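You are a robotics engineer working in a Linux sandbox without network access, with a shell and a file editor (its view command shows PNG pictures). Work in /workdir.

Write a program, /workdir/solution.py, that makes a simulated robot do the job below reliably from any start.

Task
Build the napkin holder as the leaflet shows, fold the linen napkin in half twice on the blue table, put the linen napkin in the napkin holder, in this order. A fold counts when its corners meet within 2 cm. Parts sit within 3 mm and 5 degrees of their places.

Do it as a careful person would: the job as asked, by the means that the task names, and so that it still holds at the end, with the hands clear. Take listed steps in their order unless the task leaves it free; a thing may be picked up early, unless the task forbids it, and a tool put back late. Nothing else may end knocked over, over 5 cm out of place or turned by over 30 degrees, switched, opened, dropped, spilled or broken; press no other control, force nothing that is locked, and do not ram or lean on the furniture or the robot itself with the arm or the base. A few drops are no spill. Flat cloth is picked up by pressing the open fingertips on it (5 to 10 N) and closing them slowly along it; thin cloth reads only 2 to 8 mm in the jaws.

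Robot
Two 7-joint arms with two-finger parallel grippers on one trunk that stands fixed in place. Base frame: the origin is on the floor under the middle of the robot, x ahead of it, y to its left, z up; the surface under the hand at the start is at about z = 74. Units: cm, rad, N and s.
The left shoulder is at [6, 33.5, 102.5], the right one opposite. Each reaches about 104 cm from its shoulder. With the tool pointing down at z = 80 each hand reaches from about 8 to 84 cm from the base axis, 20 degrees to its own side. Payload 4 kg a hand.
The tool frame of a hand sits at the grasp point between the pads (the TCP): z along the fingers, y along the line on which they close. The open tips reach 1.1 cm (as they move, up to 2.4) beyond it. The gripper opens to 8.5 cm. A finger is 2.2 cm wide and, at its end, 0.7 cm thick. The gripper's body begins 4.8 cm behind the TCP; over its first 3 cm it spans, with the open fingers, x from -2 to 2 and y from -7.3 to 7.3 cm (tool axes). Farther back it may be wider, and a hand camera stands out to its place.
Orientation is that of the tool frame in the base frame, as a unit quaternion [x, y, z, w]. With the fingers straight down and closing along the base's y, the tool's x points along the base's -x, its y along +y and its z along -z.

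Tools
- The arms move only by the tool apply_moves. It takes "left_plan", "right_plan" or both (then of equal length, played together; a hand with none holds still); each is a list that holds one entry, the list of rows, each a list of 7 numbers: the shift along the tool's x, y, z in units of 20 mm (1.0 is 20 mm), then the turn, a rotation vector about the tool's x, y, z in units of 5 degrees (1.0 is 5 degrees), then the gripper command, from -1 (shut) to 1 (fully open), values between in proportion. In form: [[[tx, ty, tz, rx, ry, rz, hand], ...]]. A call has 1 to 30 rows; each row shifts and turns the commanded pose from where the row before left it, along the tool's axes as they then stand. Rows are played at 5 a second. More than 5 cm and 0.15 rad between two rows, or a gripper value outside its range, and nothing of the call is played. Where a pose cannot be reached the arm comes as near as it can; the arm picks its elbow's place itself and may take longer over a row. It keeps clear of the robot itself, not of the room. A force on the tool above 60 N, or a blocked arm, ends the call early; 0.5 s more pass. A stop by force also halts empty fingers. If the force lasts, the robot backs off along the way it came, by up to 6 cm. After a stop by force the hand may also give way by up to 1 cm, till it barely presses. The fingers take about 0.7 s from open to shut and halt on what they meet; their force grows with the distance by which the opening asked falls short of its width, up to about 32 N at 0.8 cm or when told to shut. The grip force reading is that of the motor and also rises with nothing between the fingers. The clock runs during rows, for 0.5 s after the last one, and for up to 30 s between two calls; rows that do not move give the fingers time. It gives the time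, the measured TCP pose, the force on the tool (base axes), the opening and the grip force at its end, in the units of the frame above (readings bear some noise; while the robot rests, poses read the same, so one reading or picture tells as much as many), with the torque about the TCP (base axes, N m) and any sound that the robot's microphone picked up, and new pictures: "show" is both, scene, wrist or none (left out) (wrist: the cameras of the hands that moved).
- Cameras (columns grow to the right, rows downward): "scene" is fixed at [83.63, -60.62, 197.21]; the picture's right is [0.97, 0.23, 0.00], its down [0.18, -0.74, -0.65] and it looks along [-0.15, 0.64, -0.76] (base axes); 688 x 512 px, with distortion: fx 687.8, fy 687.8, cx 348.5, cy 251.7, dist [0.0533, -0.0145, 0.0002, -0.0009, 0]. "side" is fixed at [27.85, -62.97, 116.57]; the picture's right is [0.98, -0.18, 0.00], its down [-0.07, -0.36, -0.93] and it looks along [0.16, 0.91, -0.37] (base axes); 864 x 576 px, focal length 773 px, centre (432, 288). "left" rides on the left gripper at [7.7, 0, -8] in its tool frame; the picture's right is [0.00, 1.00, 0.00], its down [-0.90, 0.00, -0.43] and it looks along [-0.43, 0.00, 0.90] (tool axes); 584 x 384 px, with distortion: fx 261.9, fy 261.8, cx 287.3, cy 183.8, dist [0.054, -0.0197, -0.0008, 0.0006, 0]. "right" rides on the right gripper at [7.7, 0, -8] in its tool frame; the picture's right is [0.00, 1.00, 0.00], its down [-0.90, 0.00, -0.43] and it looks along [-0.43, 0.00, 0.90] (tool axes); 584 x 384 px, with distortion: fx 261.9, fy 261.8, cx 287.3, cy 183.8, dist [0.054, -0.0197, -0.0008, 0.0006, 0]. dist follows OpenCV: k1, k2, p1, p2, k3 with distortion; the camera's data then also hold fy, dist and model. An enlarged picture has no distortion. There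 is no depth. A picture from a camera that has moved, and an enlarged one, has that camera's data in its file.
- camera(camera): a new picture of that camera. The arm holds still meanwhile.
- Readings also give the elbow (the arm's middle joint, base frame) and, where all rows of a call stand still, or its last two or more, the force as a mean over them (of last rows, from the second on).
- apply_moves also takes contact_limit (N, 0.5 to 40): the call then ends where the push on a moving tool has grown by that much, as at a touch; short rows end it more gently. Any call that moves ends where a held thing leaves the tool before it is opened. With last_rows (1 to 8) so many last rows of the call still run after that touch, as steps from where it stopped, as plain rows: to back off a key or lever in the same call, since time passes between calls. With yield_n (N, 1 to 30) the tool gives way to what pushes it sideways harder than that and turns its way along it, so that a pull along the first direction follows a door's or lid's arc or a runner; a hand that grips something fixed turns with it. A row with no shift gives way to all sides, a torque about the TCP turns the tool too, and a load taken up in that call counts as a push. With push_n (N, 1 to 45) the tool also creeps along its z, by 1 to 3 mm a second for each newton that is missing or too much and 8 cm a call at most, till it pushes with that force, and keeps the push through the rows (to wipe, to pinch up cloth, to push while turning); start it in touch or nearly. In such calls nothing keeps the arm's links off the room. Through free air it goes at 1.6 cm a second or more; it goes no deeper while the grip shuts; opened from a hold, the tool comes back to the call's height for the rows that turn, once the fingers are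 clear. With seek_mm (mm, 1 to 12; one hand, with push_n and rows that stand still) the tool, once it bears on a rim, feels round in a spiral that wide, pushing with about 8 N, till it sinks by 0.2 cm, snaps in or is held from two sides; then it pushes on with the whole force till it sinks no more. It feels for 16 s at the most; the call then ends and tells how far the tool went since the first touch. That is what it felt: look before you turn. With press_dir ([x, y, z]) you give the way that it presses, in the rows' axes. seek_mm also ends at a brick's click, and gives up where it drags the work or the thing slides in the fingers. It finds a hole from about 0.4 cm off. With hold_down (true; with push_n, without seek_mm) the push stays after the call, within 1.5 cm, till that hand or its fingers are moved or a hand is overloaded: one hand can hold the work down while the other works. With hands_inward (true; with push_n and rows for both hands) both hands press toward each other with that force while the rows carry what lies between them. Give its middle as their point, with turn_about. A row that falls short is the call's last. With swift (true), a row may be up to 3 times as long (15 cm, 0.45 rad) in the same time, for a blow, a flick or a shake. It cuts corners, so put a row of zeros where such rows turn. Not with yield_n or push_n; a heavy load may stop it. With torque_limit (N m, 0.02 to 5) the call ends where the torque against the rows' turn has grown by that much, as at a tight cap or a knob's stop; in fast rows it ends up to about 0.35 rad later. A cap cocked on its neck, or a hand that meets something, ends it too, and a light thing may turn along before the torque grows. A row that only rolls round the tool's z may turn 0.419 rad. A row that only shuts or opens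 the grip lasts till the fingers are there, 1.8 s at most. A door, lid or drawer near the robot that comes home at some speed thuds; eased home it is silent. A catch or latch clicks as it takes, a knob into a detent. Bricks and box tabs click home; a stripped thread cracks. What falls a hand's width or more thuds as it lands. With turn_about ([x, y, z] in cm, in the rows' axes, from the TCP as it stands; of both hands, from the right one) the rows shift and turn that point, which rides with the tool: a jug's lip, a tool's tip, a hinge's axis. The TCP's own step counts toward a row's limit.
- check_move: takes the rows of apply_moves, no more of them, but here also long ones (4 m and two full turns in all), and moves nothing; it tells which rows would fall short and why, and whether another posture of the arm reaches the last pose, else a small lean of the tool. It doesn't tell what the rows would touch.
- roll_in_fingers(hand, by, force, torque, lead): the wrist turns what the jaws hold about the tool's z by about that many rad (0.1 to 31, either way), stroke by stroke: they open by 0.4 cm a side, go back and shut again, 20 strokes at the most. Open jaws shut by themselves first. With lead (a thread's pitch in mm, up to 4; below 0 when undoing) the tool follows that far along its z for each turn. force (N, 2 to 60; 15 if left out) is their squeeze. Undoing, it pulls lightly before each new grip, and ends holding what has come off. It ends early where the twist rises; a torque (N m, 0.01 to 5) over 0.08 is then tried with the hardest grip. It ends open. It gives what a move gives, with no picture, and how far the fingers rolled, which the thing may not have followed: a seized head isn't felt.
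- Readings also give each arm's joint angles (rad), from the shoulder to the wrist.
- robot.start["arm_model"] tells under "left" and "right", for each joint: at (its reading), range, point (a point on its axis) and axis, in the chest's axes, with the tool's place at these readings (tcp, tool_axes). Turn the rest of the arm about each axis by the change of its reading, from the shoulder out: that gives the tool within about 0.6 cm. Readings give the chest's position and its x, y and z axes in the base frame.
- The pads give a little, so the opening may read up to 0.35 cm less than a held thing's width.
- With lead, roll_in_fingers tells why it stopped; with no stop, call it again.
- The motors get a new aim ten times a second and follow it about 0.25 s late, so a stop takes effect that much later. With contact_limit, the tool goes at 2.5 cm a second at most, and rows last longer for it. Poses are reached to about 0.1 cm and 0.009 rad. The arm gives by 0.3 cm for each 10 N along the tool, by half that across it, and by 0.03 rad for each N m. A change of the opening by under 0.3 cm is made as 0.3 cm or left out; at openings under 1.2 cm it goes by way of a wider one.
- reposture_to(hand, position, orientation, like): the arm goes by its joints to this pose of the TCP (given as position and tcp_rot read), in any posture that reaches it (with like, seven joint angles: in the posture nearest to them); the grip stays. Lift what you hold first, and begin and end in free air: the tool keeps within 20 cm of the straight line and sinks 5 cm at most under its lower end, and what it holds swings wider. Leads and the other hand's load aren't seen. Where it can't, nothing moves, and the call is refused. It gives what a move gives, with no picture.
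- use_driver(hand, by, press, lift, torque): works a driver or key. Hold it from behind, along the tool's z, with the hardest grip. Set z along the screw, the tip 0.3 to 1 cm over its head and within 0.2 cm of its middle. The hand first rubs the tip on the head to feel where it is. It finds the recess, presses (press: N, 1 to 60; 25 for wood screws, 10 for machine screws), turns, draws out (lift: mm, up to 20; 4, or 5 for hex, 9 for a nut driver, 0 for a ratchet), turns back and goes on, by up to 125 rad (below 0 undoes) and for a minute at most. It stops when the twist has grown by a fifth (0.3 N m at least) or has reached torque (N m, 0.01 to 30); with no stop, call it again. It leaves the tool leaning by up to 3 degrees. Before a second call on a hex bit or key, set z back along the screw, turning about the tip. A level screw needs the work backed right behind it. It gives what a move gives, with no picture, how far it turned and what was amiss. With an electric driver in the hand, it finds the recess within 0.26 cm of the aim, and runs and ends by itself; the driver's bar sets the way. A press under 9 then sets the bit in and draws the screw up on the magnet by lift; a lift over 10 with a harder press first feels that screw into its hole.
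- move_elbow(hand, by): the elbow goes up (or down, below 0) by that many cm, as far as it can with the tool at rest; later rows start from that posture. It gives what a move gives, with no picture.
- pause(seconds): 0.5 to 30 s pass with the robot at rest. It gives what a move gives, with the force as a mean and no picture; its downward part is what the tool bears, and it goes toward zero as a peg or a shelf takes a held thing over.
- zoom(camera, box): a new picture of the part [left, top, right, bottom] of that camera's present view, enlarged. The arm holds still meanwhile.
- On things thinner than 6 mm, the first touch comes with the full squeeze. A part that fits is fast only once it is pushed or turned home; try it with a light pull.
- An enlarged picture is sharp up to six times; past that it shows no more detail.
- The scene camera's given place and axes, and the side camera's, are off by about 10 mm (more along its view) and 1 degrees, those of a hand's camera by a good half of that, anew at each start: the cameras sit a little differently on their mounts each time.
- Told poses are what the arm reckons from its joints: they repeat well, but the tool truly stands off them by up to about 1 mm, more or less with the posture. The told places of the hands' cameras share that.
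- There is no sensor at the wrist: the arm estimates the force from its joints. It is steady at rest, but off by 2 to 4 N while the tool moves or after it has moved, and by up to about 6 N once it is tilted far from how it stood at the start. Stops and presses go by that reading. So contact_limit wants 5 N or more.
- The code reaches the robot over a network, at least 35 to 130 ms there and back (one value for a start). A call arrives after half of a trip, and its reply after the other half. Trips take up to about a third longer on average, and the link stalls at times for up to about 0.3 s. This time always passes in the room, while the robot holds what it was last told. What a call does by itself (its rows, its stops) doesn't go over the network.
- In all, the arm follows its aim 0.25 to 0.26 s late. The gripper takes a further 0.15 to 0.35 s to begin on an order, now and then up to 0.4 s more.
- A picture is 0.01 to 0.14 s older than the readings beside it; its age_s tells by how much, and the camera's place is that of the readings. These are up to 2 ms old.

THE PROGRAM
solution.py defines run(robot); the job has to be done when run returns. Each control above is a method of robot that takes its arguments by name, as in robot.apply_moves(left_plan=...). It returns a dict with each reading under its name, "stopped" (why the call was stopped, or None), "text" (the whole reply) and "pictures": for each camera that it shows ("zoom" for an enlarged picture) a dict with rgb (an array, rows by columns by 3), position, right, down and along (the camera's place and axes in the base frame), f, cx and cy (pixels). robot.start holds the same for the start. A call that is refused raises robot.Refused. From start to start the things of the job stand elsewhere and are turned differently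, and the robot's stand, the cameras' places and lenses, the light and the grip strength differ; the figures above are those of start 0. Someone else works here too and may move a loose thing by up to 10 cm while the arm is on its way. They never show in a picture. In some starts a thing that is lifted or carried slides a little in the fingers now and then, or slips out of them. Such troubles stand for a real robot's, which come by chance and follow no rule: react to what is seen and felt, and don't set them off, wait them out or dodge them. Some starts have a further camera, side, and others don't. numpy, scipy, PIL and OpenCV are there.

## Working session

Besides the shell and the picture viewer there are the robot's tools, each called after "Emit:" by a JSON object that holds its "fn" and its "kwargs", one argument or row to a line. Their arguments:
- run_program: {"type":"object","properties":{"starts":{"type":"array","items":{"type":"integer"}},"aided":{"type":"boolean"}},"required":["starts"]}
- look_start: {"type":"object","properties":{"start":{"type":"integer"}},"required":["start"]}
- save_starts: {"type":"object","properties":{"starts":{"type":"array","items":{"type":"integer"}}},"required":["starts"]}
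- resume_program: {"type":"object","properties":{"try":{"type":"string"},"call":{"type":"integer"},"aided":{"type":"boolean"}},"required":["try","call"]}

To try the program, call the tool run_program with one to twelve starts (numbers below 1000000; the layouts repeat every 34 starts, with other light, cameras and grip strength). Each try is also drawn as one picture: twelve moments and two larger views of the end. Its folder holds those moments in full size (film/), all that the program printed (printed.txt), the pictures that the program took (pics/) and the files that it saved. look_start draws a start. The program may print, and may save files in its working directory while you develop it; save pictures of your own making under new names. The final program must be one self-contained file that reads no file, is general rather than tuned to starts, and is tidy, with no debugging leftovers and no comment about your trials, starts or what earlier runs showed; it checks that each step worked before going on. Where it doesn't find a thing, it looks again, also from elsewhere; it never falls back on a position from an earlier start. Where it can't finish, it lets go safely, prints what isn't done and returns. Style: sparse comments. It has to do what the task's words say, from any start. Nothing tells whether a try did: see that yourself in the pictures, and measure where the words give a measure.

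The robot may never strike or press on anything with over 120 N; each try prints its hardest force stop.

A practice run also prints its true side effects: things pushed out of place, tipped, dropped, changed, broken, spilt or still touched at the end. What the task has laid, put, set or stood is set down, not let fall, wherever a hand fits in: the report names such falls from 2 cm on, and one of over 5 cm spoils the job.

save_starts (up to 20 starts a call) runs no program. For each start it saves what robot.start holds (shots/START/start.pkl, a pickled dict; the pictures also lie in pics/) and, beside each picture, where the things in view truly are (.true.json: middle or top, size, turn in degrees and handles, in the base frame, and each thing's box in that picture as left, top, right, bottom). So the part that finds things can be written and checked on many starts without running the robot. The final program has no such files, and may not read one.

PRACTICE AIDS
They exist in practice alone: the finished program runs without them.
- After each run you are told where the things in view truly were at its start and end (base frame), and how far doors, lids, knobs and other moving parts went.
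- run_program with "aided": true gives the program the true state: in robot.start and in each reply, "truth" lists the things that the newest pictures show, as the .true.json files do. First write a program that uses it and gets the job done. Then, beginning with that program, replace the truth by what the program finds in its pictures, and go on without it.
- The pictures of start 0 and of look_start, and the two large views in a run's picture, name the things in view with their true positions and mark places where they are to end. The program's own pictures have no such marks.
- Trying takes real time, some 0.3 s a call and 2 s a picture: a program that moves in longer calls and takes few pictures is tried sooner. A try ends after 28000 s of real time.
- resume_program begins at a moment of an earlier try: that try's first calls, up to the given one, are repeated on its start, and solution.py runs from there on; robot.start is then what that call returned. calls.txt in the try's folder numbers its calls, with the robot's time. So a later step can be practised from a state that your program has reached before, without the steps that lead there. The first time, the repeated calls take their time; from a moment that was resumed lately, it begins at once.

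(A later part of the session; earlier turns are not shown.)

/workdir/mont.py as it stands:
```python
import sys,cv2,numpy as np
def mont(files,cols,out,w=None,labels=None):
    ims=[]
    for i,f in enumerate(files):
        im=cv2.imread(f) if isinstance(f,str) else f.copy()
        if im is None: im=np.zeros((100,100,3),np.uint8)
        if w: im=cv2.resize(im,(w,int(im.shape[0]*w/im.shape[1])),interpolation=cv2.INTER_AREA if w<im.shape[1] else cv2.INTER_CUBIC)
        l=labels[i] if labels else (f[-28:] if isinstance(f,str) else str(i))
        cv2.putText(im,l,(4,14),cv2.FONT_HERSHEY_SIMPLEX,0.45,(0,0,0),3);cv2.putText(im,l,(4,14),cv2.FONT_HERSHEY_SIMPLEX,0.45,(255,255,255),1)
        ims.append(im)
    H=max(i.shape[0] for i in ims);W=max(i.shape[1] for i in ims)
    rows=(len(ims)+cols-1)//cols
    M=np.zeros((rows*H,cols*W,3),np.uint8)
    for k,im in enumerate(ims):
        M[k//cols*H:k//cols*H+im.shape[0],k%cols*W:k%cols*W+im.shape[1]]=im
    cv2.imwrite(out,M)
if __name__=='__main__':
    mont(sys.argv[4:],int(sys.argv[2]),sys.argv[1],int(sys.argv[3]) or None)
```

```bash
cd /workdir && head -c 600 runs/061_start113/calls.txt; echo; for s in 113 133 106; do echo == $s; grep -E 'lane|mishap|corner \[|STOP.*limit at|TEXT' runs/061_start$s/log.txt | tail -9| sed -E 's/ +/ /g' | cut -c1-330; done; ls runs/061_start113 | head -8; ls runs/061_start113/film
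```

```text
1 0.1 s camera
2 1.8 s apply_moves
3 1.9 s camera
4 4.8 s apply_moves
5 4.8 s camera
6 7.6 s apply_moves
7 7.6 s camera
8 10.0 s apply_moves
9 10.1 s camera
10 14.1 s apply_moves
11 15.9 s apply_moves
12 15.9 s camera
13 17.6 s apply_moves
14 17.7 s camera
15 20.5 s apply_moves
16 20.5 s camera
17 23.5 s apply_moves
18 23.5 s camera
19 26.5 s apply_moves
20 26.5 s camera
21 28.1 s apply_moves
22 28.1 s camera
23 30.7 s apply_moves
24 30.8 s camera
25 33.5 s apply_moves
26 33.6 s camera
27 35.9 s apply_moves
28 36.0 s camera
29 42.8 s apply_moves
30 46.6 s apply_moves
31 46.6 s camera
32 47.9 s
== 113
lane 22.845844268798828 34.498494983277645 [52.94 5.04 74.9 ] -0.07 Fri Dec 25 23:09:25 2026
[465s c290 v62] corner [30.62 42.16] [66.11 42.97] 17.37 3.87
[475s c292 v62] mishap the hands did not get under the napkin's end w 7.52 6.55
lane 22.802392959594727 34.498494983277645 [53.04 4.98 74.9 ] -0.07 Fri Dec 25 23:19:06 2026
[681s c383 v80] corner [30.67 43. ] [66.17 42.56] 17.37 3.83
lane 22.842912673950195 34.498494983277645 [53.01 5.03 74.9 ] -0.07 Fri Dec 25 23:28:09 2026
[760s c417 v87] corner [30.69 41.85] [48.85 41.72] 17.55 3.8
[770s c419 v87] mishap the hands did not get under the napkin's end w 7.52 6.51
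== 133
lane 31.04277229309082 24.49246153846157 [47.45 13.79 74.9 ] 0.03 Fri Dec 25 23:09:55 2026
 TEXT right hand out of reach, approached as far as the arm can: row 22 (row 22: the arm would meet the other arm; short by 1.6 cm and 0.105 rad) [-0.87 0.81 -1.13 1.36 1.08 1.3 -0.32] [ 1.49 1.07 0.32 0.71 0.02 0.52 -1.38] [60.88 57.78 98.31] [28.74 55.34 97.66] ['fold_and_stow:1741', 'fold_once:1566', 'carry:1302', 'move:204']
[494s c263 v48] corner [21.12 51.14] [56.61 50.32] 17.41 3.37
[504s c265 v48] mishap the hands did not get under the napkin's end w 7.52 6.52
lane 31.210664749145508 24.49246153846157 [47.38 13.96 74.9 ] 0.03 Fri Dec 25 23:19:56 2026
 TEXT right hand out of reach, approached as far as the arm can: row 22 (row 22: the arm would meet the other arm; short by 1.5 cm and 0.105 rad) [-0.87 0.83 -1.16 1.35 1.1 1.32 -0.33] [ 1.49 1.07 0.3 0.72 0.04 0.51 -1.4 ] [61.09 57.71 98.18] [28.69 55.3 97.42] ['fold_and_stow:1741', 'fold_once:1566', 'carry:1302', 'move:204']
[712s c353 v65] corner [20.73 51.04] [56.23 50.83] 17.85 3.76
[757s c368 v67] corner [20.74 51.41] [56.23 50.8 ] 18.0 3.76
[767s c370 v67] mishap the hands did not get under the napkin's end w 7.52 6.55
== 106
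lane 24.18553924560547 34.4038983050848 [54.15 6.36 74.9 ] -0.07 Fri Dec 25 23:10:27 2026
[511s c269 v57] corner [30.36 44.44] [65.86 44.23] 17.7 4.04
lane 24.257381439208984 34.4038983050848 [54.02 6.4 74.9 ] -0.07 Fri Dec 25 23:21:16 2026
[593s c303 v64] corner [30.52 43.32] [48.29 43.54] 17.4 3.88
[637s c318 v66] corner [31.55 46.45] [49.2 44.26] 17.62 2.85
[650s c325 v67] corner [29.27 45.45] [47.03 45.6 ] 17.25 5.14
 STOP stopped in row 5 (left hand): the force on the tool passed its limit at 60 N (the readings are from after the stop); the commanded pose is now the measured one
lane 24.26506233215332 34.4038983050848 [54.07 6.41 74.9 ] -0.07 Fri Dec 25 23:26:05 2026
calls.txt
film
film.png
log.txt
pics
printed.txt
solution.py
v000.png
00_0s.png
01_43s.png
02_66s.png
03_100s.png
04_142s.png
05_179s.png
06_255s.png
07_313s.png
08_436s.png
09_614s.png
10_687s.png
11_784s.png
```

```bash
cd /workdir && p(){ sed -n "$2,$3p" runs/061_start$1/calls.txt | awk '{printf "%s:%s ", $1,$2} END{print ""}'; }; p 113 290 294; p 113 383 388; p 113 417 421; p 133 263 267; p 133 353 358; p 133 368 372; p 106 325 331; p 106 303 308; grep -E "took" runs/061_start106/log.txt | sed -E 's/ +/ /g' | cut -c1-200 | tail -5; python3 mont.py v/m.png 3 480 runs/061_start106/v068.png runs/061_start106/v065.png runs/061_start104/v085.png runs/061_start120/v050.png runs/061_start133/v066.png runs/061_start104/v078.png
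```

```text
290:465.3 291:471.2 292:474.8 293:481.3 294:484.0 
383:681.1 384:687.1 385:693.0 386:696.7 387:699.7 388:699.7 
417:759.9 418:765.7 419:770.4 420:777.1 421:778.9 
263:494.5 264:500.6 265:504.5 266:511.0 267:513.8 
353:711.8 354:718.2 355:724.9 356:728.5 357:731.4 358:731.5 
368:757.4 369:763.6 370:767.2 371:773.8 372:775.8 
325:650.5 326:656.4 327:662.3 328:663.9 329:666.9 330:667.0 331:670.5 
303:593.1 304:599.0 305:605.0 306:608.6 307:611.6 308:611.7 
[546s c281 v60] took w 0.24 3.23 tips [64.71 42.27 75.07] [59.34 23.05 87.6 ] K [[64.8,43.9,76.2],[65.4,43.5,75.9],[65.9,44.4,74.1],[65.7,44.6,74.3]] top 76.2
[612s c308 v65] took w 0.28 0.0 tips [31.82 40.83 75.22] [31.79 28.43 75.23] K [[33.8,46.0,77.4],[33.8,45.8,77.4],[33.1,46.0,76.8],[33.3,46.0,77.0]] top 77.4
[667s c330 v68] took w 0.32 0.64 tips [31.82 42.99 75.15] [31.85 30.69 75.14] K [[30.5,45.1,76.0],[30.4,45.0,76.0],[32.7,44.6,75.7],[31.2,44.2,75.5]] top 76.6
[670s c332 v69] took w 0.32 0.36 tips [38.31 42.92 97.92] [38.19 31.16 97.45] K [[38.4,44.3,100.1],[38.4,44.3,100.0],[38.2,44.8,98.0],[38.2,43.7,99.1]] top 100.5
[679s c335 v70] took w 0.32 0.36 tips [60.82 12.3 77.37] [59.49 0.88 77.32] K [[62.1,12.4,79.6],[61.9,12.5,79.5],[60.3,13.1,78.8],[61.6,12.2,78.6]] top 79.6
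```

View /workdir/v/m.png

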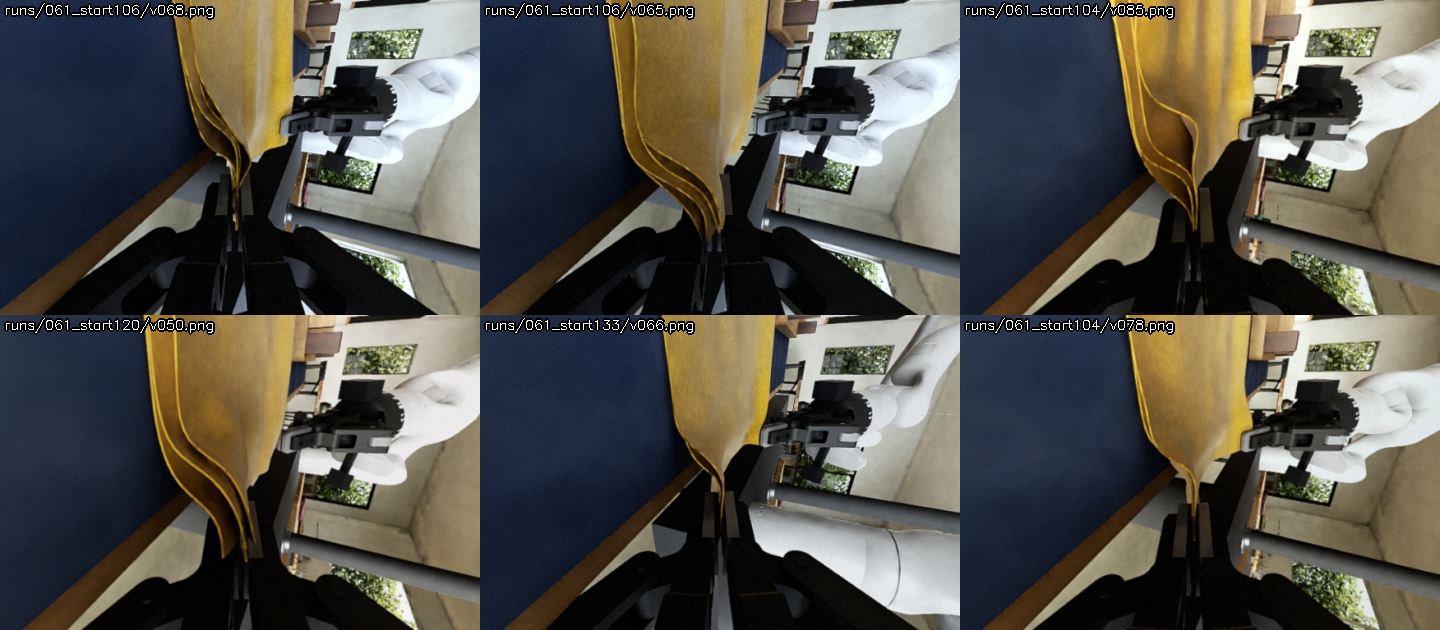

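```bash
cd /workdir && for s in 102 104 111 114 116 126 129; do echo == $s; grep -B3 -E 'mishap (a pinch|the napkin was not carried)' runs/061_start$s/log.txt | grep -E 'pinched|mishap|got|taut|STOP' | sed -E 's/ +/ /g; s/ c[0-9]+ / /; s/ K .*tip/ tip/; s/mishap the napkin was//' | cut -c1-170; done; echo; grep -h pinched runs/06[01]_*/log.txt | grep -oE 'r \[[^]]*\] lean [0-9.]+ F [-0-9.]+ w [0-9.]+' | sed -E 's/ +/ /g; s/r \[ ?//; s/\]//' | awk '{printf "%.0f,%.0f l%s F%.0f w%s | ", $1,$2,$5,$7,$9}' | fold -w 4000
```

```text
== 102
[473s v44] pinched r [47.37 32.94 74.49] lean 0.36 F 9.0 w 0.66 l [40.77 55.89 74.1 ] lean 0.00 F 8.3 w 0.21
 STOP stopped in row 3 (right hand): the held thing left the tool; the commanded pose is now the measured one
[474s v44]  not carried as planned w 0.21 0.0
[504s v47] pinched r [48.4 32.95 74.62] lean 0.46 F 10.5 w 0.59 l [39.89 55.99 74.08] lean 0.00 F 8.5 w 0.21
 STOP stopped in row 3 (right hand): the held thing left the tool; the commanded pose is now the measured one
[506s v47]  not carried as planned w 0.21 0.0
[569s v52] pinched l [63.7 53.22 74.1 ] lean 0.00 F 7.9 w 0.63
 STOP stopped in row 2 (left hand): the held thing left the tool; the commanded pose is now the measured one
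[570s v52]  not carried as planned w 0.0 3.99
== 104
[377s v39] pinched l [49.11 58.87 74.09] lean 0.00 F 8.7 w 0.84
 STOP stopped in row 2 (left hand): the held thing left the tool; the commanded pose is now the measured one
[378s v39]  not carried as planned w 0.0 0.15
[437s v46] got w 0.19 0.19 tip [42.98 58.07 94.39]
[465s v47] pinched l [51.66 46.89 74.12] lean 0.00 F 8.0 w 0.0
[465s v47] mishap a pinch came up empty w 0.0 0.19
== 111
[264s v30] pinched l [44.12 85.87 74.13] lean 0.00 F 8.6 w 0.0
[264s v30] mishap a pinch came up empty w 0.0 8.51
[477s v47] pinched r [45.96 29.35 74.3 ] lean 0.16 F 8.3 w 0.0 l [40.53 57.4 74.07] lean 0.00 F 7.1 w 0.21
[477s v47] mishap a pinch came up empty w 0.21 0.0
== 114
[326s v36] pinched l [47.72 53.15 74.57] lean 0.00 F 10.7 w 0.15
 STOP stopped in row 24 (right hand): the held thing left the tool; the commanded pose is now the measured one
[337s v36] taut True 30.3 [ 0. -0.6 1.1]
[341s v36]  not carried as planned w 0.15 0.04
[383s v39] pinched l [47.57 53.13 74.32] lean 0.00 F 7.9 w 0.0
[383s v39] mishap a pinch came up empty w 0.0 8.51
[501s v50] pinched l [65.94 57.22 74.12] lean 0.00 F 9.0 w 0.0
[501s v50] mishap a pinch came up empty w 0.0 4.07
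[667s v62] pinched r [36.76 27.69 74.13] lean 0.00 F 8.9 w 0.0 l [35.67 54.78 74.09] lean 0.00 F 7.1 w 0.18
[667s v62] mishap a pinch came up empty w 0.18 0.0
== 116
[384s v38] pinched l [53.41 62.87 74.07] lean 0.00 F 7.8 w 0.08
[385s v38]  not carried as planned w 0.04 3.96
== 126
[364s v38] pinched l [44.77 54.07 74.09] lean 0.00 F 8.2 w 0.23
 STOP stopped in row 6 (left hand): the held thing left the tool; the commanded pose is now the measured one
[367s v38]  not carried as planned w 0.0 0.16
== 129
[568s v55] pinched l [59.14 33.03 74.21] lean 0.00 F 6.9 w 0.88
 STOP stopped in row 2 (left hand): the held thing left the tool; the commanded pose is now the measured one
[569s v55]  not carried as planned w 0.0 4.0

47,24 l0.04 F8 w0.21 | 42,26 l0.00 F9 w0.21 | 54,28 l0.27 F9 w0.21 | 53,31 l0.31 F9 w0.22 | 54,29 l0.62 F8 w0.11 | 50,31 l0.27 F8 w0.19 | 46,41 l0.40 F8 w0.15 | 38,32 l0.06 F8 w0.19 | 52,30 l0.27 F7 w0.19 | 38,28 l0.00 F8 w0.72 | 50,30 l0.25 F9 w0.2 | 41,30 l0.08 F7 w0.18 | 34,29 l0.00 F7 w0.15 | 40,39 l0.36 F9 w0.3 | 38,36 l0.16 F8 w0.18 | 38,25 l0.00 F8 w2.0 | 36,29 l0.00 F9 w0.56 | 36,30 l0.00 F8 w0.2 | 51,32 l0.33 F7 w0.2 | 51,27 l0.24 F8 w0.2 | 49,30 l0.21 F9 w0.2 | 40,28 l0.00 F8 w0.21 | 51,30 l0.29 F8 w0.21 | 39,28 l0.00 F8 w0.66 | 45,25 l0.02 F8 w0.19 | 43,29 l0.10 F9 w0.19 | 56,29 l0.37 F8 w0.19 | 41,42 l0.40 F8 w0.32 | 31,34 l0.04 F8 w0.2 | 47,36 l0.35 F9 w0.2 | 35,34 l0.10 F8 w0.15 | 45,37 l0.31 F8 w0.2 | 41,31 l0.08 F8 w0.2 | 42,31 l0.10 F8 w0.76 | 41,31 l0.10 F8 w0.2 | 31,32 l0.02 F8 w0.2 | 31,27 l0.00 F9 w0.2 | 47,30 l0.19 F8 w0.2 | 35,28 l0.00 F8 w0.16 | 47,33 l0.36 F9 w0.66 | 48,33 l0.46 F10 w0.59 | 48,33 l0.48 F2 w1.5 | 43,24 l0.00 F9 w0.21 | 42,31 l0.10 F8 w0.17 | 40,31 l0.10 F8 w0.21 | 58,30 l0.47 F9 w0.21 | 52,28 l0.28 F8 w0.19 | 56,27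 l0.33 F8 w0.19 | 51,31 l0.30 F8 w0.28 | 56,30 l0.39 F9 w0.28 | 48,34 l0.28 F8 w0.19 | 54,32 l0.41 F9 w0.24 | 46,29 l0.16 F8 w0.0 | 46,30 l0.18 F8 w0.21 | 41,34 l0.18 F8 w0.21 | 40,27 l0.00 F8 w0.15 | 57,32 l0.47 F10 w0.21 | 50,31 l0.22 F8 w0.17 | 57,29 l0.41 F8 w0.21 | 47,27 l0.10 F8 w0.21 | 56,29 l0.37 F8 w0.21 | 44,37 l0.46 F9 w0.3 | 37,28 l0.00 F9 w0.0 | 37,28 l0.00 F8 w0.22 | 40,45 l0.44 F8 w0.28 | 35,35 l0.14 F8 w0.2 | 51,34 l0.39 F8 w0.2 | 60,24 l0.47 F9 w0.16 | 55,30 l0.38 F8 w0.16 | 39,36 l0.18 F9 w0.21 | 42,29 l0.06 F8 w0.21 | 41,32 l0.12 F8 w0.21 | 57,31 l0.45 F10 w0.21 | 49,34 l0.35 F8 w0.2 | 38,44 l0.38 F9 w0.16 | 28,42 l0.24 F8 w0.2 | 47,37 l0.39 F8 w0.2 | 36,33 l0.08 F9 w0.2 | 45,38 l0.35 F10 w0.2 | 
```

```bash
cd /workdir && python3 seen.py v/m.png 8 061:114 061:129 061:104 && python3 -c "
import cv2; print(cv2.imread('v/m.png').shape)"
```

```text
(1200, 1600, 3)
```

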